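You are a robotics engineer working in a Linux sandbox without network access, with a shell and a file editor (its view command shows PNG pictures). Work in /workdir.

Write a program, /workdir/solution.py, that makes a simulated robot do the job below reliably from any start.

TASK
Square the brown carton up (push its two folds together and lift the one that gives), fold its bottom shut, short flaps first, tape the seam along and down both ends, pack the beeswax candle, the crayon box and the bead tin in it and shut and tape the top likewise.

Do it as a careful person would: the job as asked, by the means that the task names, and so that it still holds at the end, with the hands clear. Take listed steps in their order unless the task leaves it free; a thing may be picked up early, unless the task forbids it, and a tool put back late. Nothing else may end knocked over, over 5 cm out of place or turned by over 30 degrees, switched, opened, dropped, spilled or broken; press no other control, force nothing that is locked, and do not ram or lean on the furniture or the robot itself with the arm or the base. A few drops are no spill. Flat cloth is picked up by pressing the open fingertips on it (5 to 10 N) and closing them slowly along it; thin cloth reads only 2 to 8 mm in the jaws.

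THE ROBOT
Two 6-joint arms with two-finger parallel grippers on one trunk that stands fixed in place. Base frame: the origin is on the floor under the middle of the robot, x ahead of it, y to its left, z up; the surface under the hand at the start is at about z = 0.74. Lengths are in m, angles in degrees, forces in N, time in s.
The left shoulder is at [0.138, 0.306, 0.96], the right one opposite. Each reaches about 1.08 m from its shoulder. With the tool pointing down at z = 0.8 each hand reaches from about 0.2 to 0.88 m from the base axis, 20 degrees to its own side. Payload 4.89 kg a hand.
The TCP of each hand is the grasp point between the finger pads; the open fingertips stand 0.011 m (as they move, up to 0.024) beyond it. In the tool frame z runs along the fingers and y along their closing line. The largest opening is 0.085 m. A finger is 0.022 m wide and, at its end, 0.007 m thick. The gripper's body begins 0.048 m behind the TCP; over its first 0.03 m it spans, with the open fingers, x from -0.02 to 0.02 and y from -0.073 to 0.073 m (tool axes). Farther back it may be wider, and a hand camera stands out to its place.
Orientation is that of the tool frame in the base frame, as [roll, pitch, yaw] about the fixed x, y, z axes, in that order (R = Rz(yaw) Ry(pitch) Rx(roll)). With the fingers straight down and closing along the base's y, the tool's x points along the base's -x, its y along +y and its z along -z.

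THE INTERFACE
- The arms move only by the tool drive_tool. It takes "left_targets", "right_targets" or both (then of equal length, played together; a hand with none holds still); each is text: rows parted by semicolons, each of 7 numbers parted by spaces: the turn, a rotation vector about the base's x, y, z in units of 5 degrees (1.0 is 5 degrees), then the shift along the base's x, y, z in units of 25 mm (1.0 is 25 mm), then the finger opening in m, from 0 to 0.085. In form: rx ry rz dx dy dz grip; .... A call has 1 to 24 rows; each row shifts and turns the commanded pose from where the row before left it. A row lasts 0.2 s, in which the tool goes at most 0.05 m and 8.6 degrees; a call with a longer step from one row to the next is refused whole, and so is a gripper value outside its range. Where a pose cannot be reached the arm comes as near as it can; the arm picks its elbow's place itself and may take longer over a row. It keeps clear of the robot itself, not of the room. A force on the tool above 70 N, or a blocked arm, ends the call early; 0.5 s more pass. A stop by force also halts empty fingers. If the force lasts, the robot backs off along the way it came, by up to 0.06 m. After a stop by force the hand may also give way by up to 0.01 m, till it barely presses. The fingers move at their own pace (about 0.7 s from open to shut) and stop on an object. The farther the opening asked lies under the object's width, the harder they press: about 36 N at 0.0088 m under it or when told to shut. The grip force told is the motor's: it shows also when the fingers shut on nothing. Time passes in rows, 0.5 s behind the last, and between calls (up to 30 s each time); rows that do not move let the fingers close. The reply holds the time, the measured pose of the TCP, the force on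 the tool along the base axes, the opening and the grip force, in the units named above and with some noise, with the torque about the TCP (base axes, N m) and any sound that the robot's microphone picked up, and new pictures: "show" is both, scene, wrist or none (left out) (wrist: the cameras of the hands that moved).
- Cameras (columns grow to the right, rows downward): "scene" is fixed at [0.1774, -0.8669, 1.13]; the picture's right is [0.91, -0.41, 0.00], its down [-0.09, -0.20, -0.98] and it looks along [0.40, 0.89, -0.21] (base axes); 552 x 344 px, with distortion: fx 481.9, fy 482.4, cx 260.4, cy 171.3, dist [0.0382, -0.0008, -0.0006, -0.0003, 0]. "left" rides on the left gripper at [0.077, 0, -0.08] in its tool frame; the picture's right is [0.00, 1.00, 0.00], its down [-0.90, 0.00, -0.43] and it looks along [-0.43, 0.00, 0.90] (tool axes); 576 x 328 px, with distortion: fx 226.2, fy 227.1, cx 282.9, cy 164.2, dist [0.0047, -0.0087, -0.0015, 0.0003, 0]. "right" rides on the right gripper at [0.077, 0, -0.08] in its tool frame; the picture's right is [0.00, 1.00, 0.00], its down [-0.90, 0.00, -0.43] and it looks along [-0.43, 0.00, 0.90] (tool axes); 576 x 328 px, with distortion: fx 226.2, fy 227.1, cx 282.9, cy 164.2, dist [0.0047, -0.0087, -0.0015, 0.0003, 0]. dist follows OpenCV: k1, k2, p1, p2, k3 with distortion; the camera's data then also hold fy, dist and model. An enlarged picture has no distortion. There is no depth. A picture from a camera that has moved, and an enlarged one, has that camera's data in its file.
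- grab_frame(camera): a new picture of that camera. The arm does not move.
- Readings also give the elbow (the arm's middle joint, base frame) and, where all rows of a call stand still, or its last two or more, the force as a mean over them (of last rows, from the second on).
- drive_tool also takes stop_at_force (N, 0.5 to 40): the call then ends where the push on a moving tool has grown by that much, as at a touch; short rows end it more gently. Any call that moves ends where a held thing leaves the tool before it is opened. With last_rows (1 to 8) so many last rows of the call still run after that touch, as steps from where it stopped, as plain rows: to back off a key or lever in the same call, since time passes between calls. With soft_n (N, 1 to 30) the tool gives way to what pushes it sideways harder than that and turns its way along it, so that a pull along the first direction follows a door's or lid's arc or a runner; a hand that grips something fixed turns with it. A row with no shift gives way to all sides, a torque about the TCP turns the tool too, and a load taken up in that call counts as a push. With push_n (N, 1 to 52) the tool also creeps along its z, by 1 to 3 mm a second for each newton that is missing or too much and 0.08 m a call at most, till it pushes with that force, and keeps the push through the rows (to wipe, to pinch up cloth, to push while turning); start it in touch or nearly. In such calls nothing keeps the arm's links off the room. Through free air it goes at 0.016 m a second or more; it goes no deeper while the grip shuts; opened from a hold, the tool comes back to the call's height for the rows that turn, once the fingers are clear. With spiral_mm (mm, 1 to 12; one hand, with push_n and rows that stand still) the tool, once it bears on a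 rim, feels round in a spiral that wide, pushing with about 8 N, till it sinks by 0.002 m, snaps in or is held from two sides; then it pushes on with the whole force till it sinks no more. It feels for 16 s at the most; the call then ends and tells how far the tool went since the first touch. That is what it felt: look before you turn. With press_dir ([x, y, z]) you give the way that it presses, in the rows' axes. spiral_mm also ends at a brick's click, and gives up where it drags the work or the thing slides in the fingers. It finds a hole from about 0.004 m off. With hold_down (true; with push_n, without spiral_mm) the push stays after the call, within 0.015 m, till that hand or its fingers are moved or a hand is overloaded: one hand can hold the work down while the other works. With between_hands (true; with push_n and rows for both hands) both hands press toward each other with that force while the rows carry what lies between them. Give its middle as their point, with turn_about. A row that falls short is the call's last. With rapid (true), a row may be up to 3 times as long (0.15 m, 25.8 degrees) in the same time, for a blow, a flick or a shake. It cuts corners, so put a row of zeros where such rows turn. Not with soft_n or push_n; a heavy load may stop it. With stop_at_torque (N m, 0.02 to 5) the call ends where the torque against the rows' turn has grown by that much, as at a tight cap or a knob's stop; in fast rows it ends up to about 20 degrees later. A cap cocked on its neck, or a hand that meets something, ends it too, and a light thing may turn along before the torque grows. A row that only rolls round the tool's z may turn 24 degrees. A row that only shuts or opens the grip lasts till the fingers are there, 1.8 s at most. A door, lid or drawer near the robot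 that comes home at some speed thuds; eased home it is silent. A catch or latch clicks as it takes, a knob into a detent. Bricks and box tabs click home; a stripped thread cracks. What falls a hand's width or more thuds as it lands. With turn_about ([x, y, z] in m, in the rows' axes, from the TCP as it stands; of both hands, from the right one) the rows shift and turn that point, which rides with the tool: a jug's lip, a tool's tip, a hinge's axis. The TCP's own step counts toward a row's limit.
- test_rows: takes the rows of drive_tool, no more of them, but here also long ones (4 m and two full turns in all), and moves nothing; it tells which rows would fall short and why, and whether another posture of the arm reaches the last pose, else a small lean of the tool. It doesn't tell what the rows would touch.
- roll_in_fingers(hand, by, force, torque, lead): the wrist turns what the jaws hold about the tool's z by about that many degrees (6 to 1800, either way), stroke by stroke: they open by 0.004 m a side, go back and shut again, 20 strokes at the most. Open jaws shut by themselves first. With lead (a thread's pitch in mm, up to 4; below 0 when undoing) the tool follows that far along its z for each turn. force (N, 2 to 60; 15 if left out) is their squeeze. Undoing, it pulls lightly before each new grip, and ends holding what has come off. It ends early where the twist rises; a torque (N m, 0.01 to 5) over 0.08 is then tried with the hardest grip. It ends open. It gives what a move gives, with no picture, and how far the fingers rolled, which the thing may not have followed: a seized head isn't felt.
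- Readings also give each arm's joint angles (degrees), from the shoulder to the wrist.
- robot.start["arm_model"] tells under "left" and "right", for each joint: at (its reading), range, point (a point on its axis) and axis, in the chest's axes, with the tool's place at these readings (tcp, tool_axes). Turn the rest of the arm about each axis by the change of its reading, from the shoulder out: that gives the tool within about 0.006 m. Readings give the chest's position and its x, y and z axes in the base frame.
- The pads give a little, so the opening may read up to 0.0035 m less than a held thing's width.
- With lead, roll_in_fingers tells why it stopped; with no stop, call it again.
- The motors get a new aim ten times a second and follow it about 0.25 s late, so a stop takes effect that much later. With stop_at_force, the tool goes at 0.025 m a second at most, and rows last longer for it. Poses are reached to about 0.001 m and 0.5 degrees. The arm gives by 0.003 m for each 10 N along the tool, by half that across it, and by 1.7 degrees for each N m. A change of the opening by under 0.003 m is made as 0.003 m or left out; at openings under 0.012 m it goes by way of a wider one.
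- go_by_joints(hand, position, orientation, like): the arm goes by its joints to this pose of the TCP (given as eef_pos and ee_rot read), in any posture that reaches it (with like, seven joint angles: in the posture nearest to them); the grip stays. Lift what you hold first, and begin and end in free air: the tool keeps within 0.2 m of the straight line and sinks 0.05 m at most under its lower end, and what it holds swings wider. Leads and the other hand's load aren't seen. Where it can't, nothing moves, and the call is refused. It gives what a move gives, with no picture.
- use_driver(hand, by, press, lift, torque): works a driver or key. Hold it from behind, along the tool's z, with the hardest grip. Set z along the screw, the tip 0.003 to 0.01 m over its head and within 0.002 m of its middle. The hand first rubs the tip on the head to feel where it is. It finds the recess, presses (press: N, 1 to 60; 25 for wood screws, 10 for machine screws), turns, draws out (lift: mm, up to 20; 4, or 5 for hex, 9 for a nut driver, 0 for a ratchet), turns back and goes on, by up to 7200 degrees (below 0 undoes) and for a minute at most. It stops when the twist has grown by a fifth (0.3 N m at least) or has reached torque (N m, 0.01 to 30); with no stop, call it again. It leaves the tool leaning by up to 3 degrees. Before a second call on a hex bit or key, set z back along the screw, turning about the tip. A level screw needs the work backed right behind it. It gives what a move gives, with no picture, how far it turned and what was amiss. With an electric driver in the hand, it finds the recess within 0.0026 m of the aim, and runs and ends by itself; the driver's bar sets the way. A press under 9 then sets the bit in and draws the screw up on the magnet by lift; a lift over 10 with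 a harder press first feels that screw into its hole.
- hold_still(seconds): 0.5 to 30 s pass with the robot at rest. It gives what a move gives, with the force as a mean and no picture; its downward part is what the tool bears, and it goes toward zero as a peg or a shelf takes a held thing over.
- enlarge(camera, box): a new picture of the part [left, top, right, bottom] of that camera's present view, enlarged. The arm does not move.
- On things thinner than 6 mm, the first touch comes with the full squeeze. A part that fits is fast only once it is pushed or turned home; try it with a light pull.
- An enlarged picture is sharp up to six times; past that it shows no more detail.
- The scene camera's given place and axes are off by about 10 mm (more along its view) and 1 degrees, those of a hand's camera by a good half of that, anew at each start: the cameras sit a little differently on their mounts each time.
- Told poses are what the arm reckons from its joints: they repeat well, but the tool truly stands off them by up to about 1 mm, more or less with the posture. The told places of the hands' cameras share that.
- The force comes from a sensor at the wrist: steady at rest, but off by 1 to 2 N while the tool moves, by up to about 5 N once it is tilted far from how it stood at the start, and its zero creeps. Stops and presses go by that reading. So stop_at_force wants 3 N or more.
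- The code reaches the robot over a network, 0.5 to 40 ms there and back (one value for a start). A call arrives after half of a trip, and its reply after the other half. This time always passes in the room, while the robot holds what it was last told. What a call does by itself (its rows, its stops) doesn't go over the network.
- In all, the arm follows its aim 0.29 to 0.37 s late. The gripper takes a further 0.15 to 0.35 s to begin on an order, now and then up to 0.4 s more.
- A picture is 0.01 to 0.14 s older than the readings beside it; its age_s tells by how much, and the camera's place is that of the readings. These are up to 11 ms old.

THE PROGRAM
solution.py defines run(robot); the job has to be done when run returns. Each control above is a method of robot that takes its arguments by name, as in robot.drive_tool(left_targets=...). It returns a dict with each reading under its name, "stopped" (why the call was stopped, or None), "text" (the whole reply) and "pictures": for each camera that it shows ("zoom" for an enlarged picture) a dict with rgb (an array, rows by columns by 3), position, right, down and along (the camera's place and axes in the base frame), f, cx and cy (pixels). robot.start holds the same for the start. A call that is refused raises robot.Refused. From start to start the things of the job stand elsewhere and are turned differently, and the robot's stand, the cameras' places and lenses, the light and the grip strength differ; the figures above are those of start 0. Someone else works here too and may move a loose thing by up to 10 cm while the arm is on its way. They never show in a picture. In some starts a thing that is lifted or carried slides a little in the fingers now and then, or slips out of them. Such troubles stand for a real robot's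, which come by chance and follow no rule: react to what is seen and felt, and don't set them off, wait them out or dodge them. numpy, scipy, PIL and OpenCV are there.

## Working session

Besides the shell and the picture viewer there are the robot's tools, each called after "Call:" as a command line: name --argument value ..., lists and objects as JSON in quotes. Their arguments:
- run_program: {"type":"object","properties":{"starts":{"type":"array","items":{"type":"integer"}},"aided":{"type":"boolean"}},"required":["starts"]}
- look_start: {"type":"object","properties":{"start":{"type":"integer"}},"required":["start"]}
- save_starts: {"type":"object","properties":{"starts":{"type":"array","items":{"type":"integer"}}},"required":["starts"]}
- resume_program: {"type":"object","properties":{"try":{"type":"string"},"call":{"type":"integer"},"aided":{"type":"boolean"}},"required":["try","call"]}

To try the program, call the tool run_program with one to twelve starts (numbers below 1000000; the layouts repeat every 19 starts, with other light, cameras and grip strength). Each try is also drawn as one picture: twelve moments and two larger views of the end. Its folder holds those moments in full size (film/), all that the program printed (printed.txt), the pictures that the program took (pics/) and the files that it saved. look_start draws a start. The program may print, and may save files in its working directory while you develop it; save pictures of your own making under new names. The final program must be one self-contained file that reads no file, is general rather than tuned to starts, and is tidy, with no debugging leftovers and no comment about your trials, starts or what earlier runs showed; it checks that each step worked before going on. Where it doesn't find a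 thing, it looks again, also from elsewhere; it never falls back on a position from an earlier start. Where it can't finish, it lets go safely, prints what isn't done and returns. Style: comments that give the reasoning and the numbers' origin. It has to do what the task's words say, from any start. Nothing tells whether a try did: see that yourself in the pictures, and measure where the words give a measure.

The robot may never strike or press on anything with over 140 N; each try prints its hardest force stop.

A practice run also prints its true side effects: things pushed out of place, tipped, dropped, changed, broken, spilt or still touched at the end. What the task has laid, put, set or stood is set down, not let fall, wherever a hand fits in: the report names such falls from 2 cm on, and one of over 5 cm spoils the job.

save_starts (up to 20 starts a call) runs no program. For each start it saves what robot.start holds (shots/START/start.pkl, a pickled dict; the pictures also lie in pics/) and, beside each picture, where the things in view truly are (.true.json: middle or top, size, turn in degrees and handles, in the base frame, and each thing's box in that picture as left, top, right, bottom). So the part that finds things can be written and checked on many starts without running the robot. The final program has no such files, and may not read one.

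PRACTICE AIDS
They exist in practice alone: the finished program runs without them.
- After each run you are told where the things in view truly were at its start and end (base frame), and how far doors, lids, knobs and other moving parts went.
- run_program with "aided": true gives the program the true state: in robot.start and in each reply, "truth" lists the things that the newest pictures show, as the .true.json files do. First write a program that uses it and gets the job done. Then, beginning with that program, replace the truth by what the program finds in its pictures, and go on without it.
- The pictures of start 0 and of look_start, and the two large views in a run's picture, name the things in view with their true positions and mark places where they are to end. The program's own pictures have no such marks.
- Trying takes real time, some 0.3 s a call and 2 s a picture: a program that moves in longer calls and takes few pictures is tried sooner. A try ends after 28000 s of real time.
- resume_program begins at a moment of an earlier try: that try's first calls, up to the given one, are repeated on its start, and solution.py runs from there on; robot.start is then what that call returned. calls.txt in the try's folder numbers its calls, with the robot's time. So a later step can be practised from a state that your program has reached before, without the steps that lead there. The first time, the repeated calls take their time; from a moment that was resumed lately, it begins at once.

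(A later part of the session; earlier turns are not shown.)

```bash
cd /workdir && cat src/d_things.py src/e_look.py src/f_room.py
```

```text
# ---------------------------------------------------------------- the things
# Sizes are in m, in each thing's own frame, with z from the table top.

WARM, COLD, LIGHT = (1, -1, 0), (-0.7, -0.3, 1), (0, 1, 0)      # colour mixes for fit()


def rectangle(x, y, rim=0.0):
    """A rectangle of these half sizes, or else the band of width rim around it."""
    if rim:
        return lambda u, v: rectangle(x + rim, y + rim)(u, v) & ~rectangle(x, y)(u, v)
    return lambda u, v: (np.abs(u) < x) & (np.abs(v) < y)


def ring(inner, outer, x=0.0, y=0.0):
    return lambda u, v: (np.hypot(u - x, v - y) >= inner) & (np.hypot(u - x, v - y) < outer)


class Thing:
    """What a thing looks like: patches of colour at the height of its top, and solids."""

    def __init__(self, name, top, reach, patches, solids, headings=(0,), width=None):
        self.name, self.top, self.reach, self.width = name, top, reach, width
        self.patches, self.solids, self.headings = patches, solids, headings

    def model(self, pose):
        """A fourth number of the pose, if there is one, is the height that the thing stands on."""
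        return [(placed(pose, solid + sum(pose[3:]) * Z), mix) for solid, mix in self.solids]


# The flat carton: x runs from its left fold to its right one. The flaps are 4 mm narrower than the walls.
FLAT = Thing('flat carton', 0.01, 0.25,
             [('tan', 0.6, rectangle(0.18, 0.12)), ('green', 0.4, rectangle(0.19, 0.13, 0.02))],
             [(box((-0.1865, 0.1865), (-0.05, 0.05), (0.001, 0.009)), WARM),
              (box((-0.182, 0.182), (-0.1255, 0.1255), (0.001, 0.011)), WARM)], range(-180, 0, 5))

# The tape gun lies on its side: x runs from the handle's end to the roller, the roll is to the left.
GUN = Thing('tape gun', 0.05, 0.17,
            [('blue', 0.35, ring(0, 0.034, 0.036, 0.011)), ('tan', 0.25, ring(0.04, 0.051, 0.036, 0.011)),
             ('blue', 0.4, lambda u, v: rectangle(0.055, 0.009)(u + 0.092, v + 0.0175))],
            [(box((-0.153, -0.03), (-0.028, -0.007), (0.012, 0.046)), COLD),
             (drum(0.036, 0.011, 0.038, (0.054,)), COLD)], range(-180, 180, 6), width=0.022)

# On its other side it shows the metal plate, which leaves an arc of the roll to be seen; the handle's end is down.
GUN_FLIPPED = Thing('tape gun', 0.045, 0.17,
                    [('tan', 0.35, lambda u, v: ring(0.04, 0.051, 0.036, -0.011)(u, v) & (v < -0.03)),
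                     ('green', -0.15, lambda u, v: rectangle(0.05, 0.02)(u - 0.02, v)),
                     ('blue', 0.5, lambda u, v: rectangle(0.05, 0.009)(u + 0.097, v - 0.0185))],
                    [(box((-0.153, -0.04), (0.008, 0.029), (0.004, 0.038)) @ turn(Y, 4) + 0.007 * Z, COLD)],
                    range(-180, 180, 6), width=0.022)

# Or it stands on the rim of its roll and the end of its handle, which slopes by 21 degrees; the plate is to the right.
GUN_ON_EDGE = Thing('tape gun', 0.06, 0.17,
                    [('tan', 0.5, lambda u, v: rectangle(0.04, 0.02)(u - 0.04, v)),
                     ('blue', 0.5, lambda u, v: rectangle(0.05, 0.014)(u + 0.085, v))],
                    [(box((0, 0.123), (-0.017, 0.017), (0, 0.021)) @ turn(Y, 21) - 0.14 * X, COLD),
                     (drum(0, 0, 0.052, (-0.025, 0.025)) @ turn(X, 90) + [0.04, 0, 0.052], WARM)],
                    range(-180, 180, 6), width=0.034)

GUN_BODY = [box((-0.153, 0), (-0.029, -0.006), (0,)), drum(0.036, 0.011, 0.052, (0,)),
            np.r_[drum(0.141, -0.048, 0.013, (0,)), drum(0.06, -0.01, 0.03, (0,))]]       # seen from above

BOARD = 0.008   # thickness of the board that the three things lie on
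CANDLE = Thing('beeswax candle', BOARD + 0.035, 0.05,
               [('yellow', 0.5, ring(0, 0.023)), ('yellow', -0.3, ring(0.034, 0.046)), ('tan', -0.2, ring(0.034, 0.046))],
               [(drum(0, 0, 0.025, (0, 0.035)), (0, 1, -1))], width=0.05)
CRAYONS = Thing('crayon box', BOARD + 0.03, 0.07,
                [('white', 0.5, rectangle(0.041, 0.023)), ('white', -0.5, rectangle(0.046, 0.029, 0.012))],
                [(box((-0.0425, 0.0425), (-0.025, 0.025), (0.03,)), LIGHT)], range(0, 180, 6), width=0.05)
TIN = Thing('bead tin', BOARD + 0.03, 0.05,
            [('purple', 0.5, ring(0, 0.025)), ('purple', -0.5, ring(0.036, 0.048))],
            [(drum(0, 0, 0.027, (0, 0.03)), (0, -1, 1))], width=0.054)
GOODS = CANDLE, CRAYONS, TIN

# The ways that each thing may lie after a fall.
LIES = {GUN: (GUN, GUN_FLIPPED, GUN_ON_EDGE), CANDLE: (CANDLE,), CRAYONS: (CRAYONS,), TIN: (TIN,)}


# The leaflet's foot: x points to its back. It is an A3 sheet that leans back by 27 degrees.
LEAFLET = Thing('leaflet', 0.0, 0.27,
                [('white', 0.5, lambda u, v: rectangle(0.015, 0.205)(u - 0.018, v)),
                 ('white', -0.5, lambda u, v: rectangle(0.015, 0.205, 0.03)(u - 0.018, v) & (u < 0.02))],
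                [], range(-80, 81, 4))
FLAT_OUTLINE = np.array([[x, y, 0] for x in np.linspace(-0.1865, 0.1865, 13) for y in np.linspace(-0.1255, 0.1255, 9)
                         if abs(x) > 0.18 or abs(y) > 0.12])


# The carton: its flaps hinge 0.1117 and 0.0767 from its middle and are 0.075 long. The long flaps'
# hinges (the rim) lie 0.101 apart, the short flaps' 4 mm inside that at either end.
HALF_LENGTH, HALF_WIDTH = 0.1117, 0.0767
RIM = {'bottom': 0.177, 'top': 0.103}       # its height when that end is up
FOOT = box((-0.114, 0, 0.114), (-0.0785, 0.0785), (0,))


def standing(end):
    """Model of the carton with this end up: pose, skew, and the left, right, near and far flaps' angles."""
    def model(numbers):
        solids = [box((-0.114, 0.114), (-0.0785, 0.0785), (0.002, RIM[end]))]
        for inward, angle in zip((-Y, Y, X, -X), numbers[4:]):
            out, half, drop = (HALF_WIDTH, 0.107, 0) if inward[1] else (HALF_LENGTH, 0.072, 0.004)
            axes = [np.cross(Z, inward), sin(angle) * inward + cos(angle) * Z, sin(angle) * Z - cos(angle) * inward]
            solids.append(box((-half, half), (0, 0.075), (-0.0015, 0.002)) @ axes + (RIM[end] - drop) * Z - out * inward)
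        return [(placed(numbers, s + s[:, 1:2] * sin(numbers[3]) * X), WARM) for s in solids]
    return model


def lying(far):
    """Model of the carton on a short wall, reaching from 0.126 before its walls' middle to far behind it."""
    def model(numbers):
        solid = box((-0.126, far), (-0.0785, 0.0785), (0.001, 0.226))
        return [(placed(numbers, solid + solid[:, 2:] * (sin(numbers[3]) * Y + (cos(numbers[3]) - 1) * Z)), WARM)]
    return model


# For each state of the carton: its model, the height to look at, the model's further numbers, and their spread.
# Lying open it leans over by its own weight; folded long flaps spring back half way.
STATES = {'squared': (lying(0.126), 0.13, [19], [5]), 'on its end': (lying(0.0555), 0.13, [0], [2])}
for _end in RIM:
    STATES[_end + ' open'] = standing(_end), RIM[_end] - 0.02, [0, 0, 0, 0, 0], [3, 5, 5, 5, 5]
    STATES[_end + ' folded'] = standing(_end), RIM[_end] - 0.02, [0, 48, 46, 87, 87], [2, 6, 6, 1, 1]
    STATES[_end + ' shut'] = standing(_end), RIM[_end] - 0.02, [0, 90, 90, 90, 90], [2, 1, 1, 1, 1]

# ---------------------------------------------------------------- finding things

class Eyes:
    """Takes the hands' cameras to where they see a thing, and measures it."""

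    def __init__(self, robot, arms):
        self.robot, self.arms = robot, arms
        self.cameras = {hand: Camera(robot.start['pictures'][hand]) for hand in HANDS}
        self.first = [View(robot.start['pictures'][hand], self.cameras[hand]) for hand in HANDS]

    def look(self, hand):
        if self.arms.off_aim(hand) and np.linalg.norm(self.arms.force(hand)) < 3:
            self.arms.take_pose(hand)       # the aim has drifted at a stop
        return View(self.robot.grab_frame(camera=hand)['pictures'][hand], self.cameras[hand])

    @staticmethod
    def viewpoint(hand, pose, height, distance, facing, lean=0.0):
        """A pose from which the part of the picture above the fingers shows a place from this distance."""
        target = np.array([pose[0], pose[1], TABLE + height]) - 0.02 * level(facing)
        inward = np.cross((target - BASE[hand]) * [1, 1, 0], Z)
        options = []
        for extra in range(0, 61, 5):       # a far place is seen at a slant
            R = turn(inward, extra) @ leaning(level(facing), lean)
            options.append((target - (distance - 0.08) * R[:, 2], R, 0.085))
        return max(options, key=lambda o: min(slack(hand, *o[:2]), 15))

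    def survey(self):
        """Find the carton, the gun and the goods roughly, and calibrate both cameras on the way."""
        views = list(self.first)
        starts = {hand: self.arms.pose(hand)[0] for hand in HANDS}
        facing = heading(np.cross(starts['left'] - starts['right'], Z))
        for shift in (-0.04 * X, 0.12 * X, 0.2 * Y, -0.2 * Y):
            self.arms.travel(**{hand: self.viewpoint(hand, starts[hand] + shift, 0, 0.5, facing) for hand in HANDS})
            views += [self.look(hand) for hand in HANDS]
            found = {t: search(views, t, sum(starts.values()) / 2, 0.75, t.headings) for t in (FLAT, GUN, TIN)}
            if all(score > 0.45 for _, score in found.values()):
                break
        else:
            raise Failed('the carton, the tape gun and the goods are not all to be seen')
        flat, gun, tin = (found[t][0] for t in (FLAT, GUN, TIN))
        goods = search(views, CRAYONS, tin, 0.2, CRAYONS.headings)[0]
        facing = heading(goods - gun) - 90
        for turned, lean in ((60, 10), (-60, 0)):
            self.arms.travel(left=self.viewpoint('left', 0.6 * goods + 0.4 * flat, 0, 0.42, facing - turned, lean),
                             right=self.viewpoint('right', 0.65 * gun + 0.35 * flat, 0, 0.42, facing + turned, lean))
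            views += [self.look(hand) for hand in HANDS]
        self.arms.travel(left=self.viewpoint('left', goods, 0.03, 0.3, facing),
                         right=self.viewpoint('right', gun - 0.03 * level(gun[2]), 0.03, 0.33, facing))
        views += [self.look(hand) for hand in HANDS]
        self.arms.travel(left=self.viewpoint('left', flat, 0, 0.4, facing))
        views.append(self.look('left'))
        for view in views:
            view.camera.calibrate(view)
        places = {FLAT: flat, GUN: gun}
        places.update({thing: np.r_[search(views, thing, goods, 0.2, thing.headings)[0], BOARD] for thing in GOODS})
        return views, {thing: self.measure(views, thing, place)[0] for thing, place in places.items()}

    @staticmethod
    def measure(views, thing, near):
        """A thing's place, if it is within some 15 mm of this one, and the share of its outline that is confirmed."""
        place, confirmed = fit(views, thing.model, near, (0.02, 0.02, 8, 0.005)[:len(near)], (16, 10, 6, 3, 2))
        log('measure', thing.name, place, place - near, confirmed)
        return place, confirmed

    def recognise(self, view, thing, near):
        """The way that a thing lies within 0.25 of a place, where exactly, and how sure that is (0 to 1)."""
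        options = []
        for lie in LIES[thing]:
            rough, likeness = search([view], lie, near, 0.25, lie.headings)
            place, confirmed = self.measure([view], lie, np.r_[rough, near[3:]])
            options.append((lie, place, (likeness + confirmed) / 2))
        log('recognise', thing.name, [o[1:] for o in options])
        return max(options, key=lambda option: option[2])

    def locate(self, thing, hand, near):
        """Look at a thing from right above. If it has been moved or has fallen, it is sought all around.

        Returns the way that it lies, its place and the view.
        """
        spots = [near[:3] + shift for shift in (0 * X, -0.1 * X, 0.12 * X, 0.25 * Y, -0.25 * Y)]
        for _ in range(8):
            spot = spots.pop(0)
            self.arms.travel(**{hand: self.viewpoint(hand, spot, 0, 0.48, heading(spot - BASE[hand]))})
            view = self.look(hand)
            lie, place, sure = self.recognise(view, thing, np.r_[spot, near[3:]])
            if sure > 0.55 and np.linalg.norm((place[:3] - spot)[:2]) < 0.06:
                return lie, place, view
            if sure > 0.55:
                spots.insert(0, place[:3])
            if not spots:
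                break
        raise Failed(f'the {thing.name} is not to be seen')

    def look_aslant(self, frame, height, distance=0.43, lean=22):
        """Pictures of a place from its left and its right near corner, by the hands that are free."""
        hands = [hand for hand in HANDS if hand not in self.arms.loads]
        self.arms.travel(**{hand: self.viewpoint(hand, frame, height, distance, frame[2] - 55 * SIDE[hand], lean)
                            for hand in hands})
        return [self.look(hand) for hand in hands]


# ---------------------------------------------------------------- room to work

class Room:
    """The table as a map of what is free, and how easily the arms can take a pose over it."""
    LOW = 0.06      # the height of all that lies about: the gun is the thickest thing, 0.058

    def __init__(self, views, flat, gun):
        # A spot is free if any one picture shows the table there, or if the carton or the gun lies on it.
        self.cells = plan([], 0, flat, 0.9, ())[0]
        free = np.zeros(self.cells.shape[:2], np.uint8)
        for view in views:
            free |= view.read(view.colour['green'] * view.free, view.project(self.cells)) > 0.6
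        self.draw(free, placed(flat, FLAT_OUTLINE * 1.02), 1)
        for solid in GUN_BODY:
            self.draw(free, placed(gun, (solid[:, None] + drum(0, 0, 0.015, (0,))).reshape(-1, 3)), 1)
        free = cv2.morphologyEx(free, cv2.MORPH_OPEN, np.ones((2, 2), np.uint8))
        free = cv2.morphologyEx(free, cv2.MORPH_CLOSE, np.ones((3, 3), np.uint8))
        labels = cv2.connectedComponents(free)[1]
        free = np.uint8(labels == labels[len(free) // 2, len(free) // 2])
        table = cv2.fillConvexPoly(np.zeros_like(free), cv2.convexHull(cv2.findNonZero(free)), 1)
        self.to_edge = self.distances(table)
        self.free = free | (self.to_edge < 0.015)
        self.mark_gun(gun)
        leaflet, score = search(views, LEAFLET, flat, 0.55, LEAFLET.headings)
        self.leaflet = leaflet if score > 0.45 else None

    def mark_gun(self, pose):
        """Enter where the gun lies; None takes it off the map."""
        free = self.free.copy()
        for solid in GUN_BODY if pose is not None else ():
            self.draw(free, placed(pose, solid), 0)
        self.to_things = self.distances(free)

    @staticmethod
    def distances(inside):
        inside = np.uint8(inside)
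        return STEP * (cv2.distanceTransform(inside, cv2.DIST_L2, 5) - cv2.distanceTransform(1 - inside, cv2.DIST_L2, 5))

    def index(self, points):
        return np.int32(np.clip(np.round((points[..., :2] - self.cells[0, 0, :2]) / STEP), 0, len(self.cells) - 1))

    def draw(self, layer, points, value):
        cv2.fillConvexPoly(layer, cv2.convexHull(self.index(points)), value)

    def lookup(self, layer, points):
        index = self.index(points)
        return layer[index[..., 1], index[..., 0]]

    def gaps(self, points, low=LOW):
        """How far these points are from the leaflet and from the low things on the table."""
        height = points[..., 2] - TABLE
        beside, above = self.lookup(self.to_things, points), height - low
        gaps = np.where(above > 0, np.hypot(np.maximum(beside, 0), above), beside)
        if self.leaflet is not None:
            u, v, _ = np.moveaxis((points - [*self.leaflet[:2], 0]) @ turn(Z, self.leaflet[2]), -1, 0)
            out = np.array([sin(27) * height - cos(27) * u, np.abs(v) - 0.21, height - 0.265, u - 0.2])
            gaps = np.minimum(gaps, np.linalg.norm(np.maximum(out, 0), axis=0) + np.minimum(out.max(axis=0), 0))
        return gaps

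    def ease(self, frames, why=None, load=None, gaps=None, **ways):
        """For each frame (x, y, heading), how easily the hands take these poses, given in that frame.

        1 stands for 15 degrees to spare in every joint and 15 mm around the arms; below 0 it can't be done.
        """
        frames = np.atleast_2d(frames)
        turns = Rotation.from_euler('z', frames[:, 2:], degrees=True).as_matrix()
        scores, arms = {}, []
        for hand, way in ways.items():
            p = all_placed(frames, [g[0] for g in way])
            R = turns[:, None] @ np.array([g[1] for g in way])
            spare, _, arm = posture(hand, p, R)
            own = np.array([gripper(g[2]) + (load if load and hand == 'right' else []) for g in way])
            balls = np.concatenate([p[:, :, None] + np.einsum('fnij,nkj->fnki', R, own[..., :3]), arm], axis=2)
            radii = np.r_[own[0, :, 3], [0.06] * 3, [0.05] * 2, 0.105, 0.08, 0.08, 0.085, 0.095]     # the last five with the robot's own margin
            arms.append((balls, radii))
            x, y, z = np.moveaxis(balls[:, :, :-7], -1, 0)
            trunk = np.minimum(np.hypot(x, y) - 0.08, np.hypot(np.maximum(x - 0.15, 0), np.maximum(z - 0.8, 0)))
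            scores[hand + ' reach'] = spare / 15
            scores[hand + ' things'] = ((gaps or self.gaps)(balls) - radii).min(axis=2) / 0.015
            scores[hand + ' table'] = (balls[:, :, 4:, 2] - TABLE - radii[4:]).min(axis=2) / 0.015
            scores[hand + ' trunk'] = (trunk - radii[:-7]).min(axis=2) / 0.015
            scores[hand + ' itself'] = between_balls(balls[:, :, :-9], radii[:-9], balls[:, :, -4:], radii[-4:]) / 0.015
        if len(arms) == 2:
            (left, left_radii), (right, right_radii) = arms
            scores['arms'] = np.minimum(between_balls(left[:, :, -10:], left_radii[-10:], right, right_radii),
                                        between_balls(left, left_radii, right[:, :, -10:], right_radii[-10:])) / 0.015
        if why is not None: why.update({k: v[0] for k, v in scores.items()})
        return np.min([score.min(axis=1) for score in scores.values()], axis=0)


def gripper(opening):
    """Balls (x, y, z, radius) in the tool frame that stand for fingertips, knuckles, body and camera."""
    y = opening / 2
    return [(0, side * at, z, r) for at, z, r in ((y + 0.003, tip(opening) - 0.008, 0.012), (0.3 * y + 0.042, -0.05, 0.02))
            for side in (1, -1)] + [(-0.01, 0, -0.1, 0.045), (0, 0, -0.17, 0.045), (0.08, 0, -0.1, 0.028)]


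def between_balls(a, a_radii, b, b_radii):
    return (np.linalg.norm(a[..., None, :] - b[..., None, :, :], axis=-1) - a_radii[:, None] - b_radii).min(axis=(-1, -2))
```

```bash
cd /workdir && cat src/g_poses.py src/h_strokes.py
```

```text
# ---------------------------------------------------------------- where the hands go
# Poses are (position, orientation, opening) in the carton's frame: x along the seam and away from
# the robot, y to the left, z from the table top.


def on(frame, pose):
    """A pose, or a list of them, taken from a frame (x, y, heading) to the base frame."""
    if isinstance(pose, list):
        return [on(frame, p) for p in pose]
    return placed(frame, pose[0]), turn(Z, frame[2]) @ pose[1], pose[2]


def shifted(pose, by):
    return pose[0] + by, pose[1], pose[2]


def fingertips(point, R, opening):
    """The pose that puts the middle between the fingertips at a point."""
    return np.asarray(point, float) - tip(opening) * R[:, 2], R, opening


def at_fold(hand, angle, squeeze, lap=0.003, lean=0.0):
    """A hand's two fingers against a fold of the carton, which rests on its lowest hinge at y = 0.

    The wall from that hinge to the fold (0.22 on the left, 0.15 on the right) has risen by angle.
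    The fingers stand squeeze too close, and reach down past the fold by lap.
    """
    side = SIDE[hand]
    wall = 0.22 if hand == 'left' else 0.15
    R = leaning(-side * Y, lean)
    point = np.array([0, side * wall * cos(angle), 0.0035 + wall * sin(angle)])
    point += (0.0123 - squeeze) * R[:, 0] + lap * R[:, 2]      # half a finger's width and half the board
    if angle > 45:                          # a steep wall meets the leaning fingers' tips before their sides
        point += side * Y * max(lap, 0) * sin(max(lean + angle - 90, 0))
    point[2] = max(point[2], 0.0005 + 0.011 * sin(lean))
    return fingertips(point, R, 0.05)


def at_wall(hand, height, slope, gap):
    """A hand's two fingers on the middle of a long wall; slope turns both hands about the line between them."""
    inward, along = -SIDE[hand] * Y, sin(slope) * X - cos(slope) * Z
    R = tool(cos(40) * inward + sin(40) * along, sin(40) * inward - cos(40) * along)
    return fingertips(height * Z - (0.0785 + gap) * inward - 0.011 * R[:, 0], R, 0.07)


def on_flap(hinge, inward, angle, radius, R, opening, off=0.0):
    """Fingertips on the outside of a flap that has been folded inward by angle, radius from its hinge."""
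    normal = sin(angle) * Z - cos(angle) * inward
    off += 0.0015 + 0.011 * abs(normal @ R[:, 0]) + 0.007 * abs(normal @ R[:, 1]) / (2 if opening else 1)    # half a board, half a finger
    return fingertips(hinge + radius * (sin(angle) * inward + cos(angle) * Z) + off * normal, R, opening)


def on_far_flap(rim, angle, off=0.0):
    """The right hand, wide open along the seam: its far finger folds the far short flap."""
    pose = on_flap(np.array([HALF_LENGTH, -0.018, rim - 0.004]), -X, angle, np.interp(angle, (0, 90), (0.06, 0.066)),
                   leaning(Y, 0), 0.085, off)
    return shifted(pose, -0.046 * X)


def on_near_flap(rim, angle, off=0.0, turned=0.0):
    return on_flap(np.array([-HALF_LENGTH, -0.012, rim - 0.004]), X, angle, np.interp(angle, (0, 90), (0.06, 0.04)),
                   leaning(level(turned), np.interp(angle, (0, 90), (20, 40))), 0.0, off)


def on_long_flap(hand, rim, angle, lean, off=0.0, turned=0.0):
    side = SIDE[hand]
    return on_flap(np.array([0, side * HALF_WIDTH, rim]), -side * Y, angle, np.interp(angle, (0, 90), (0.062, 0.048)),
                   leaning(level(-side * (90 - turned)), lean), 0.0, off)


# The gun is taken by its handle close to the roll, with the fingers slanted by 35 degrees towards its nose.
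# Lifted, it sags till the handle's end bears on the hand, at 41 degrees.
GRIP, ROLLER, HOLD = np.array([-0.052, -0.0175, 0]), np.array([0.141, -0.048, 0]), leaning(X, 41)


def at_gun(lean):
    """The hand at the handle of the lying gun, in the gun's frame."""
    return GRIP + 0.029 * Z, leaning(X, lean), 0.0


def tipping(lie, camera):
    """The hand that takes a fallen gun from above, and the same hand when it has rolled the gun to the right.

    Such a roll takes a flipped gun onto its edge, and from there onto its plate. It goes past the angle
    at which the gun balances, 60 and 20 degrees. The grip is behind the plate's end; camera is its heading.
    """
    R = leaning(level(camera + 180), 0)
    if lie is GUN_FLIPPED:
        return (np.array([-0.07, 0.0185, 0.028]), R, 0.0), (np.array([-0.07, 0, 0.064]), turn(Y, -8) @ turn(X, 72) @ R, 0.0)
    return (np.array([-0.07, 0, 0.04]), R, 0.0), (np.array([-0.07, 0, 0.046]), turn(X, 45) @ R, 0.0)


def at_goods(lean, off=0.0):
    """The hand at one of the goods, in its frame; the fingertips stay 7 mm over what it stands on."""
    return np.array([off, 0, 0.028]), leaning(X, lean), 0.075


def gun_axes(dive):
    """The gun standing over the seam with its nose pointing away, and down by dive."""
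    nose = cos(dive) * X - sin(dive) * Z
    return np.column_stack([nose, np.cross(-Y, nose), -Y])


def with_roller(point, dive, slid=0.0):
    """The right hand's pose that puts the roller's middle at a point; slid is how far the gun has slid forward."""
    axes = gun_axes(dive)
    return point + axes @ (GRIP - ROLLER - slid * X), axes @ HOLD, 0.0


def on_seam(x, z, facing, dive, force, slid):
    """The roller pressed on the carton at (x, z), where its face looks away from the robot (0), up (90) or back (180).

    Arm and grip give 0.4 mm a newton along the gun, and 1.5 mm across it.
    """
    normal, lever = cos(facing) * X + sin(facing) * Z, unit(gun_axes(dive) @ (ROLLER - GRIP))
    give = 0.0015 * normal - 0.0011 * lever * (lever @ normal)
    return with_roller(np.array([x, 0, z]) + 0.012 * normal - force * give, dive, slid)


def over_end(top, side, lean):
    """A hand whose camera looks back and down at the far (1) or near (-1) end wall, between the open fingers."""
    R = leaning(-side * X, -lean)
    camera = np.array([side * 0.114, 0, top - 0.03]) + 0.23 * (side * sin(33) * X + cos(33) * Z)
    return camera - R @ [0.077, 0, -0.08], R, 0.085


def on_both_flaps(top, lean):
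    """The left hand with a finger on each long flap, at the near end."""
    return fingertips([-0.08, 0, top + 0.011 * sin(lean)], leaning(X, lean), 0.07)


def beside_seam(top, towards):
    """The left hand, shut, on the left long flap and clear of the gun's track."""
    return fingertips([0.06, 0.025, top + 0.011 * sin(45)], leaning(level(towards), 45), 0.0)


# ---------------------------------------------------------------- the strokes of each step
# A stroke is (speed in m a row, poses of the left hand, poses of the right hand); a hand with no
# poses holds still. Each step has a few variants, so that an arm near its limits can take another.

def pairs(speed, poses):
    return speed, [left for left, _ in poses], [right for _, right in poses]


def folds(left, right, squeeze, lap=0.003, leans=(0, 0)):
    return at_fold('left', left, squeeze, lap, leans[0]), at_fold('right', right, squeeze, lap, leans[1])


def squaring(lean):
    """From the right angle on: past it, and down on the short wall, with the carton's middle at y = 0.

    The creases spring back by 47 degrees, so the walls are bent on to their stop at about 137.
    """
    def stroke(*rows):
        return pairs(0.01, [[shifted(pose, 0.075 * Y) for pose in folds(left, right, squeeze, lap, leans)]
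                            for left, right, squeeze, lap, *leans in rows])
    return [stroke((45, 45, 0.002, 0.01, 0, 0), (55, 55, 0.002, 0.01, 4, 2), (64, 64, 0.002, 0.01, 8, 6),
                   (68.5, 68.5, 0.002, 0.01, 13, 11)),
            stroke((60, 60, 0.002, 0.01, 6, 6), (50, 48, 0.002, 0.01, 0, 6), (60, 36, 0.002, 0.01, lean / 3, 10),
                   (70, 24, 0.002, 0.01, 0.6 * lean, 18), (80, 12, 0.002, 0.01, lean, 26),
                   (86, 5, 0.001, 0.01, lean, 30), (90, 0, 0, 0.01, lean, 32)),
            stroke((90, 0, -0.02, 0, lean, 32), (90, 0, -0.03, -0.07, lean, 32))]


def walls(height, slope, gap):
    return [at_wall(hand, height, slope, gap) for hand in HANDS]


def rolling(before, after, slope, lean=0.0):
    """Clamp the carton by its long walls and turn its near side up; before and after are its middle's heights.

    A carton that leans to the left is pushed upright first, as it would jam between the hands.
    3 mm too close on either side is about 10 N. It is carried 12 mm above where its lowest edge would touch.
    """
    def beside(height, left, right):
        return at_wall('left', height, slope, left), at_wall('right', height, slope, right)

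    return [pairs(0.045, [beside(before + 0.1, 0.05 + 0.22 * sin(lean), 0.05), beside(before, 0.025 + 0.15 * sin(lean), 0.025)]),
            pairs(0.006, [beside(before, 0.002, 0.008), walls(before, slope, -0.003)]),
            pairs(0.015, [walls(before * cos(a) + after * sin(a) + 0.012, slope - a, -0.003) for a in np.arange(0, 91, 7.5)]),
            pairs(0.004, [walls(after, slope - 90, -0.003)]),
            pairs(0.006, [walls(after, slope - 90, 0.025)]),
            pairs(0.045, [walls(after + 0.15, slope - 90, 0.05)])]


def creasing(rim, variant):
    """Fold the short flaps, then the long ones over them.

    Both short flaps are pushed at once, as one alone would skew the carton. They spring back half way,
    so the right hand's open fingers hold both down till the left long flap lies well over them:
    a push on a flap that is still steep would throw the light carton aside.
    """
    near_turn, left_turn, right_turn = variant

    def near(angle, off=0.0):
        return on_near_flap(rim, angle, off, near_turn)

    def left(angle, lean, off=0.0):
        return on_long_flap('left', rim, angle, lean, off, left_turn)

    def right(angle, off=0.0):
        return on_long_flap('right', rim, angle, 35, off, right_turn)

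    return [(0.045, [shifted(near(0, 0.03), 0.05 * Z), near(0, 0.015)],
             [shifted(on_far_flap(rim, 0, 0.015), 0.05 * Z), on_far_flap(rim, 0, 0.015)]),
            pairs(0.012, [(near(a), on_far_flap(rim, b)) for a, b in (
                (0, 0), (12, 12), (27, 25), (48, 40), (66, 52), (82, 64), (94, 76), (102, 88), (105, 98))]),
            (0.02, [shifted(near(105), by) for by in ([-0.015, 0, 0.022], [-0.055, 0.01, 0.03])], []),
            (0.045, [(np.array([-0.15, 0.15, rim + 0.11]), leaning(unit(X - Y), 25), 0.0),
                     shifted(left(0, 55, 0.02), 0.02 * Z), left(0, 55, 0.02)], []),
            (0.01, [left(a, 55) for a in (0, 10, 20, 35, 55, 68)] + [left(78, 50)], []),
            (0.03, [], [shifted(on_far_flap(rim, 98), 0.12 * Z), shifted(right(0, 0.02), 0.07 * Z), right(0, 0.02)]),
            (0.012, [left(84, 42), left(90, 35), left(90, 35, -0.004)], []),
            (0.012, [], [right(a) for a in (0, 10, 20, 35, 55, 70, 82, 90)] + [right(90, -0.004)]),
            (0.015, [left(90, 35, 0.09)], [right(90, 0.09)])]


def ends(strokes):
    """Both hands' poses at the start and at the end of each stroke."""
    ways = {hand: [] for hand in HANDS}
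    for _, *poses in strokes:
        for hand, way in zip(HANDS, poses):
            way = way or ways[hand][-1:]
            ways[hand] += [way[0], way[-1]]
    return ways


SLOPES = (45, 60, 30, 75)
CREASINGS = ((0, 0, 0), (-35, 30, 0), (0, 0, 30), (-35, 30, 30))

TAPINGS = (list(itertools.product((100, 90), (40, 60))), list(itertools.product((25, 38), (-90, -60))))


def taping_ends(rim, part, variant):
    top = rim + 0.0045
    if part == 0:
        dive, lean = variant
        left = on_both_flaps(top, lean)
        places = (0.135, -0.055, dive), (0.12, 0, 85), (0.05, 0.012, 60)
    else:
        dive, towards = variant
        left = beside_seam(top, towards)
        places = (-0.02, 0.012, 50), (-0.12, 0.012, dive), (-0.14, -0.058, dive)
    load = [(*(np.array(c) - GRIP) @ HOLD, r) for c, r in (((0.036, 0.011, 0), 0.053), ((-0.14, -0.0175, 0), 0.02))]
    return dict(left=[left] * 3, right=[with_roller(np.array([x, 0, top + z]), a) for x, z, a in places], load=load)


# Where the goods go along the carton, the fingers' lean there, and how far off its middle each is held.
# The leans keep the gripper's camera and body off the end flaps; the goods stand 8 mm apart.
SLOTS = {CANDLE: (0.078, 20, 0.0), CRAYONS: (-0.06, -15, 0.03), TIN: (0.0165, 0, 0.0)}
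CARRY = 0.235      # the height at which they are carried: 2 cm clear of the open flaps
```

```bash
cd /workdir && sed -n 1,310p src/i_job.py
```

```text
# ---------------------------------------------------------------- handling

class Worker:
    """What the steps of the job are made of: strokes in a frame, presses, picking up and setting down."""
    HIGH = 0.3      # the hands travel this high over the table: the carton stands up to 0.252

    def __init__(self, robot):
        self.arms = Arms(robot)
        self.eyes = Eyes(robot, self.arms)
        self.room = self.site = self.gun_home = self.seen = None
        self.places, self.lies = {}, {thing: thing for thing in LIES}
        self.carton, self.state, self.shape, self.views = None, 'flat', None, []
        self.packed = []

    def easiest(self, frame, variants, ways):
        """The first variant of a step that the arms take with ease, or else the easiest."""
        return max(variants, key=lambda variant: min(1, *self.room.ease(frame, **ways(variant))))

    def play(self, frame, strokes, rest=0):
        for speed, *poses in strokes:
            self.arms.move(speed, rest=rest, **{hand: on(frame, way) for hand, way in zip(HANDS, poses) if way})

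    def come_to(self, frame, stroke):
        """Take both hands through free air to where a stroke begins."""
        self.arms.travel(**{hand: on(frame, way[0]) for hand, way in zip(HANDS, stroke[1:]) if way})

    def park(self, *hands):
        """Take hands well aside from the site."""
        sides = {hand: level(heading(self.site - BASE[hand]) + 50 * SIDE[hand]) for hand in hands}
        goals = {hand: (BASE[hand] + 0.47 * out + 0.15 * Z, leaning(out, 0), 0.085) for hand, out in sides.items()}
        if any(apart(self.arms.aim[hand], goal)[0] > 0.01 for hand, goal in goals.items()):
            self.arms.travel(**goals)

    def idle(self):
        """The force readings while nothing is touched; the sensors' zero creeps and changes with the tilt."""
        return {hand: self.arms.force(hand) for hand in HANDS}

    def push(self, hand, idle, direction):
        return (idle[hand] - self.arms.force(hand)) @ direction

    def check_squeeze(self, frame, idle, low, high):
        """Make sure that both hands press on what lies between them, and not too hard."""
        pushes = [self.push(hand, idle, -side * level(frame[2] + 90)) for hand, side in SIDE.items()]
        log('squeeze', pushes)
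        if not low < min(pushes) <= max(pushes) < high:
            raise Failed('the carton does not lie between the hands as it should')

    def bear(self, force, first, idle, direction, **poses):
        """Make hands push in a direction with this force.

        poses[hand](f) is the pose that would push with f if all stood exactly where it was seen.
        Returns the f that it really takes for each hand.
        """
        told = dict.fromkeys(poses, first)
        for _ in range(7):
            self.arms.move(0.004, rest=2, **{hand: poses[hand](told[hand]) for hand in poses})
            missing = {hand: force - self.push(hand, idle, direction) for hand in poses}
            log('bear', force, told, missing)
            told = {hand: told[hand] + np.clip(missing[hand], -7, 7) for hand in poses}
            if all(abs(m) < 0.4 + 0.12 * force for m in missing.values()):
                return told
        raise Failed('a hand does not meet the carton where it was seen')

    @staticmethod
    def above(hand, pose, height):
        """The pose at another height over the table, moved in or out as far as the arm's reach demands."""
        p = pose[0] + (TABLE + height - pose[0][2]) * Z
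        options = [p + by * level(heading(p - BASE[hand])) for by in sorted(np.arange(-0.15, 0.151, 0.01), key=abs)]
        return max(options, key=lambda p: min(slack(hand, p, pose[1]), 5)), pose[1], pose[2]

    def locate(self, thing):
        """Look at a thing with the nearer hand."""
        hand = min(HANDS, key=lambda hand: np.linalg.norm(self.places[thing][:2] - BASE[hand][:2]))
        self.park(OTHER[hand])
        self.lies[thing], self.places[thing], self.seen = self.eyes.locate(thing, hand, self.places[thing])

    def grip(self, thing, hand, grasp, height=HIGH):
        """Grip a thing that has just been located; grasp(place) is the hand's pose when it holds it.

        A second picture from close by shows if it still lies there, and sharpens the measure.
        """
        def short_of(pose, by, opening):
            return pose[0] + by * Z - 0.4 * by * pose[1][:, 2], pose[1], opening

        lie, wide = self.lies[thing], self.lies[thing].width + 0.026
        hover = short_of(grasp(self.places[thing]), 0.065, 0.085)
        self.park(OTHER[hand])
        self.arms.travel(**{hand: self.above(hand, hover, height)})
        self.arms.move(0.035, **{hand: hover})
        view = self.eyes.look(hand)
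        place, confirmed = self.eyes.measure([view], lie, self.places[thing])
        if confirmed < 0.45 or np.linalg.norm(place[:2] - self.places[thing][:2]) > 0.015:
            raise Failed(f'the {thing.name} is not where it was seen')
        self.places[thing] = self.eyes.measure([view, self.seen], lie, self.places[thing])[0]
        goal = grasp(self.places[thing])
        self.arms.move(0.02, **{hand: short_of(goal, 0.04, wide)})
        if self.arms.move(0.005, **{hand: short_of(goal, 0, wide)}, stop_at_force=6):
            raise Failed(f'the fingers do not get down beside the {thing.name}')
        self.arms.set_opening(hand, goal[2])
        log('gripped', thing.name, self.arms.width(hand))
        if abs(self.arms.width(hand) - lie.width) > 0.004:
            self.arms.set_opening(hand, wide)
            raise Failed(f'the fingers have missed the {thing.name}')
        self.arms.loads[hand] = thing, goal

    def lower(self, hand, goal, opening):
        """Let the hand down till what it holds rests, and let go.

        A thing that has slid in the fingers rests a little sooner; one that rests much sooner is on something else.
        """
        weight = 6 if self.arms.loads[hand][0] is GUN else 3
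        touched = self.arms.move(0.005, stop_at_force=weight, **{hand: shifted(goal, -0.016 * Z)})
        log('lowered', touched, self.arms.pose(hand)[0] - goal[0])
        if not touched or self.arms.pose(hand)[0][2] > goal[0][2] + 0.024:
            raise Failed('a thing does not come to rest where it should')
        del self.arms.loads[hand]
        self.arms.set_opening(hand, opening)

    def set_down(self, hand, goal, height=HIGH):
        """Put what a hand holds on the open table; goal is the hand's pose when it lies there."""
        thing = self.arms.loads[hand][0]
        self.arms.travel(**{hand: self.above(hand, goal, height)})
        self.arms.move(0.03, **{hand: shifted(goal, 0.035 * Z)})
        self.lower(hand, goal, self.lies[thing].width + 0.025)
        self.arms.move(0.02, **{hand: shifted(self.arms.aim[hand], 0.03 * Z - 0.04 * goal[1][:, 2])})
        self.arms.rise(hand, self.HIGH)

    def recover(self):
        """After a mishap: note where a thing was lost, draw the hands back, and put back what they still hold."""
        for hand in HANDS:
            p, R, opening = self.arms.aim[hand]
            if hand in self.arms.loads and not self.arms.holds(hand):
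                self.places[self.arms.loads.pop(hand)[0]][:2] = p[:2]
            elif hand not in self.arms.loads:
                with contextlib.suppress(OutOfReach):
                    self.arms.move(0.015, **{hand: (p - 0.04 * R[:, 2], R, opening)})
        for hand in HANDS:
            with contextlib.suppress(OutOfReach):
                self.arms.rise(hand, self.HIGH)
        for hand, (_, back) in list(self.arms.loads.items()):
            self.park(OTHER[hand])
            self.set_down(hand, back)


# ---------------------------------------------------------------- the job

class Job(Worker):

    # -- choosing the place to work

    def look_around(self):
        views, self.places = self.eyes.survey()
        self.room = Room(views, self.places[FLAT], self.places[GUN])
        self.site = self.carton = self.choose_site()

    def choose_site(self):
        """The carton's place and heading at which the hardest of all steps is easiest."""
        sites = box(np.arange(-0.2, 0.21, 0.01), np.arange(-0.2, 0.21, 0.02), range(-50, 31, 10)) + self.places[FLAT] * [1, 1, 0]
        feet = all_placed(sites, FOOT)
        ease = np.minimum(self.room.lookup(self.room.to_edge, feet) / 0.02, self.room.gaps(feet) / 0.03).min(axis=1)
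        sites, ease = sites[ease > 0.45], np.minimum(ease[ease > 0.45], 1.6)
        steps = [[taping_ends(rim, part, v) for v in variants] for rim in RIM.values() for part, variants in enumerate(TAPINGS)]
        steps += [[ends(rolling(*heights, slope)) for slope in SLOPES] for heights in ((0.1135, 0.0555), (0.12, 0.12))]
        steps += [[ends(squaring(lean)) for lean in (0, 30)]]
        steps += [[ends(creasing(rim, variant)) for variant in CREASINGS] for rim in RIM.values()]
        for variants in steps:
            ease = np.minimum(ease, np.max([self.room.ease(sites, **ways) for ways in variants], axis=0))
            keep = ease >= min(0.2, ease.max() - 0.6)
            sites, ease = sites[keep], ease[keep]
        log('site ease', ease.max(), len(sites), sites[np.argmax(ease - np.abs(sites[:, 2]) / 50)])
        return sites[np.argmax(ease - np.abs(sites[:, 2]) / 50)]

    # -- squaring

    def find_flat(self):
        """Measure the flat carton; returns its frame, with x along its folds."""
        near = self.places[FLAT]
        for distance, lean in ((0.43, 22), (0.55, 10)):
            views = self.eyes.look_aslant(near + [0, 0, 90], 0, distance, lean)
            rough = search(views, FLAT, near, 0.2, near[2] + np.arange(-45, 46, 5))[0]
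            place, confirmed = self.eyes.measure(views, FLAT, rough)
            log('flat', place)
            if confirmed > 0.5:
                self.places[FLAT] = place
                return place + [0, 0, 90]
        raise Failed('the flat carton is not to be seen')

    def place_for_flat(self, here):
        """Where the flat carton has to lie so that the fingers get at both folds; None if it lies well."""
        frames = np.r_[[here], self.site + box(np.arange(-0.08, 0.121, 0.01), np.arange(-0.12, 0.121, 0.005), range(-25, 26, 5))]
        first, *later = (all_placed(here + share * (frames - here), FLAT_OUTLINE @ turn(Z, 90)) for share in (0, 0.33, 0.66, 1))
        keep = self.room.gaps(np.concatenate(later, axis=1)).min(axis=1) >= min(self.room.gaps(first).min(), 0.005) - 0.001
        keep &= self.room.lookup(self.room.to_edge, later[-1]).min(axis=1) > -0.05
        frames = np.r_[[here], frames[keep]]
        _, left, right = pairs(0, [[shifted(pose, -0.035 * Y) for pose in folds(angle, 0, -0.004)] for angle in (0, 25)])
        ease = self.room.ease(frames, left=left, right=right)
        ease[0] -= max(abs(here[2] - self.site[2]) - 25, 0) / 5       # in the air it is turned by 30 degrees at most
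        far = sum(np.linalg.norm((frames - end) * [1, 1, 0.002], axis=1) for end in (here, self.site))
        best = np.argmax(np.minimum(ease, 1.2) - 2 * far)
        log('drag', here, frames[best], ease[0], ease[best])
        return frames[best] if ease[0] < 0.5 and ease[best] > ease[0] + 0.2 else None

    def drag(self, here, goal):
        """Slide the flat carton with a shut hand pressed on either half of it."""
        def hands(variant, height):
            x, y, lean = variant
            return {hand: [fingertips([x, y * side, height], leaning(level(-55 * side), lean), 0.0)] for hand, side in SIDE.items()}

        def pressing(hand, frame):          # the carton is 11 mm thick there, and the arm gives 0.4 mm a newton
            return lambda force: on(frame, hands(variant, 0.0125 - 0.0004 * force)[hand][0])

        variant = self.easiest([here, goal], list(itertools.product((0, -0.04), (0.14, 0.11), (15, 45))), lambda v: hands(v, 0.011))
        self.come_to(here, (0, *hands(variant, 0.1).values()))
        self.play(here, [(0.045, *hands(variant, 0.03).values())], rest=2)
        told = self.bear(6, 3, self.idle(), -Z, **{hand: pressing(hand, here) for hand in HANDS})
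        self.arms.move(0.008, 2, **{hand: [pressing(hand, f)(told[hand]) for f in np.linspace(here, goal, 9)] for hand in HANDS})
        self.places[FLAT] = goal - [0, 0, 90]
        self.play(goal, [(0.02, *hands(variant, 0.1).values())])

    def square(self):
        """Push the two folds together, lift the left one, which gives, and bend the walls past the right angle."""
        here = self.find_flat()
        for _ in range(3):
            goal = self.place_for_flat(here)
            if goal is None:
                break
            self.drag(here, goal)
            here = self.find_flat()
        # The hinge between the two lower walls lies 0.035 right of the middle; it ends 0.075 left of the site.
        start, end = here - 0.035 * level(here[2] + 90), self.site + 0.075 * level(self.site[2] + 90)
        down = pairs(0.04, [[shifted(p, rise * Z) for p in folds(0, 0, -0.007)] for rise in (0.12, 0.02)])
        self.come_to(start, down)
        place, confirmed = self.eyes.measure([self.eyes.look(hand) for hand in HANDS], FLAT, self.places[FLAT])
        if confirmed < 0.45 or np.linalg.norm((place - self.places[FLAT])[:2]) > 0.008:
            raise Failed('the flat carton is not where it was seen')
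        self.play(start, [down, pairs(0.01, [folds(0, 0, -0.007)])], rest=2)
        idle = self.idle()
        self.play(start, [pairs(0.004, [folds(0, 0, 0.0085)])], rest=2)
        self.check_squeeze(start, idle, 10, 35)
        self.play(start, [pairs(0.01, [folds(angle, 0, squeeze) for angle, squeeze in (
            (1, 0.0085), (2, 0.0085), (3, 0.0085), (4, 0.008), (6, 0.008), (10, 0.007), (15, 0.006), (20, 0.005))])], rest=2)
        self.check_squeeze(start, idle, 5, 30)
        rows = [on(start + (end - start) * share, list(folds(*row))) for share, *row in (
            (0, 25, 5, 0.004), (0.1, 27, 15, 0.003, 0.005), (0.3, 29.5, 24, 0.0025, 0.007), (0.5, 32, 32, 0.002, 0.008),
            (0.7, 35, 35, 0.002, 0.009), (0.9, 38, 38, 0.002, 0.01), (1, 45, 45, 0.002, 0.01))]
        self.arms.move(0.012, left=[row[0] for row in rows], right=[row[1] for row in rows])
        self.play(self.site, squaring(self.easiest(self.site, (0, 30), lambda lean: ends(squaring(lean)))))
        self.carton = self.site - 0.015 * level(self.site[2] + 90)

    # -- the squared carton

    def fit_carton(self, views, state):
        """The numbers of a state's model in these views, and the share of its outline that they confirm."""
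        model, _, shape, spread = STATES[state]
        expected = np.r_[self.carton, shape]
        found, confirmed = max((fit(views, model, start, [0.015, 0.015, 5, *spread])
                                   for start in (expected, sweep(views, model, expected, 0.12))), key=lambda f: f[1])
        log('carton', state, found, confirmed)
        return found, confirmed * np.all(np.abs(found[3:] - shape) < 4 * np.array(spread))

    def carton_is(self, goal):
        """Measure the carton, and tell whether it has reached this state or is still as it was."""
        for distance, lean in ((0.43, 22), (0.55, 10)):
            self.views = self.eyes.look_aslant(self.carton, STATES[goal][1], distance, lean)
            fits = {state: self.fit_carton(self.views, state) for state in sorted({goal, self.state} - {'flat'})}
            state = max(fits, key=lambda state: fits[state][1])
            if fits[state][1] > 0.5:
                self.state, self.carton, self.shape = state, fits[state][0][:3], fits[state][0][3:]
                return state == goal
        if self.state != 'flat':
            raise Failed('the carton does not stand as it should')
        return False

    def approach(self, stroke):
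        """Go to where a stroke begins, and make sure from there that nobody has moved the carton."""
        self.come_to(self.carton, stroke)
        found, confirmed = self.fit_carton([self.eyes.look(hand) for hand in HANDS], self.state)
        if confirmed < 0.4 or np.linalg.norm((found[:3] - self.carton)[:2]) > 0.015:
            raise Failed('the carton is not where it was seen')

    def roll_over(self, before, after):
        lean = self.shape[0] if self.state == 'squared' else 0
        slope = self.easiest([self.carton, self.site], SLOPES, lambda slope: ends(rolling(before, after, slope, lean)))
        come, squeeze, roll, *leave = rolling(before, after, slope, lean)
        log('slope', slope)
        self.approach(come)
        self.play(self.carton, [come], rest=2)
        idle = self.idle()
        self.play(self.carton, [squeeze], rest=2)
        self.check_squeeze(self.carton, idle, 4, 18)
        frames = np.linspace(self.carton, self.site, len(roll[1]))
        self.arms.move(roll[0], **{hand: list(map(on, frames, way)) for hand, way in zip(HANDS, roll[1:])})
        self.carton = self.site
        self.play(self.site, leave)

    def fold(self, end):
        strokes = creasing(RIM[end], self.easiest(self.carton, CREASINGS, lambda v: ends(creasing(RIM[end], v))))
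        self.approach(strokes[0])
        self.play(self.carton, strokes)

    def gaps_around(self, thing):
        """A function that tells how far points are from all that stands around a thing."""
        def gaps(points):
            def from_box(place, half, top):
                local = np.abs((points - placed(place, 0 * Z)) @ turn(Z, place[2]))[..., :2] - half
                beside = np.linalg.norm(np.maximum(local, 0), axis=-1) + np.minimum(local.max(axis=-1), 0)
                return np.hypot(beside, np.maximum(points[..., 2] - TABLE - top, 0))
```

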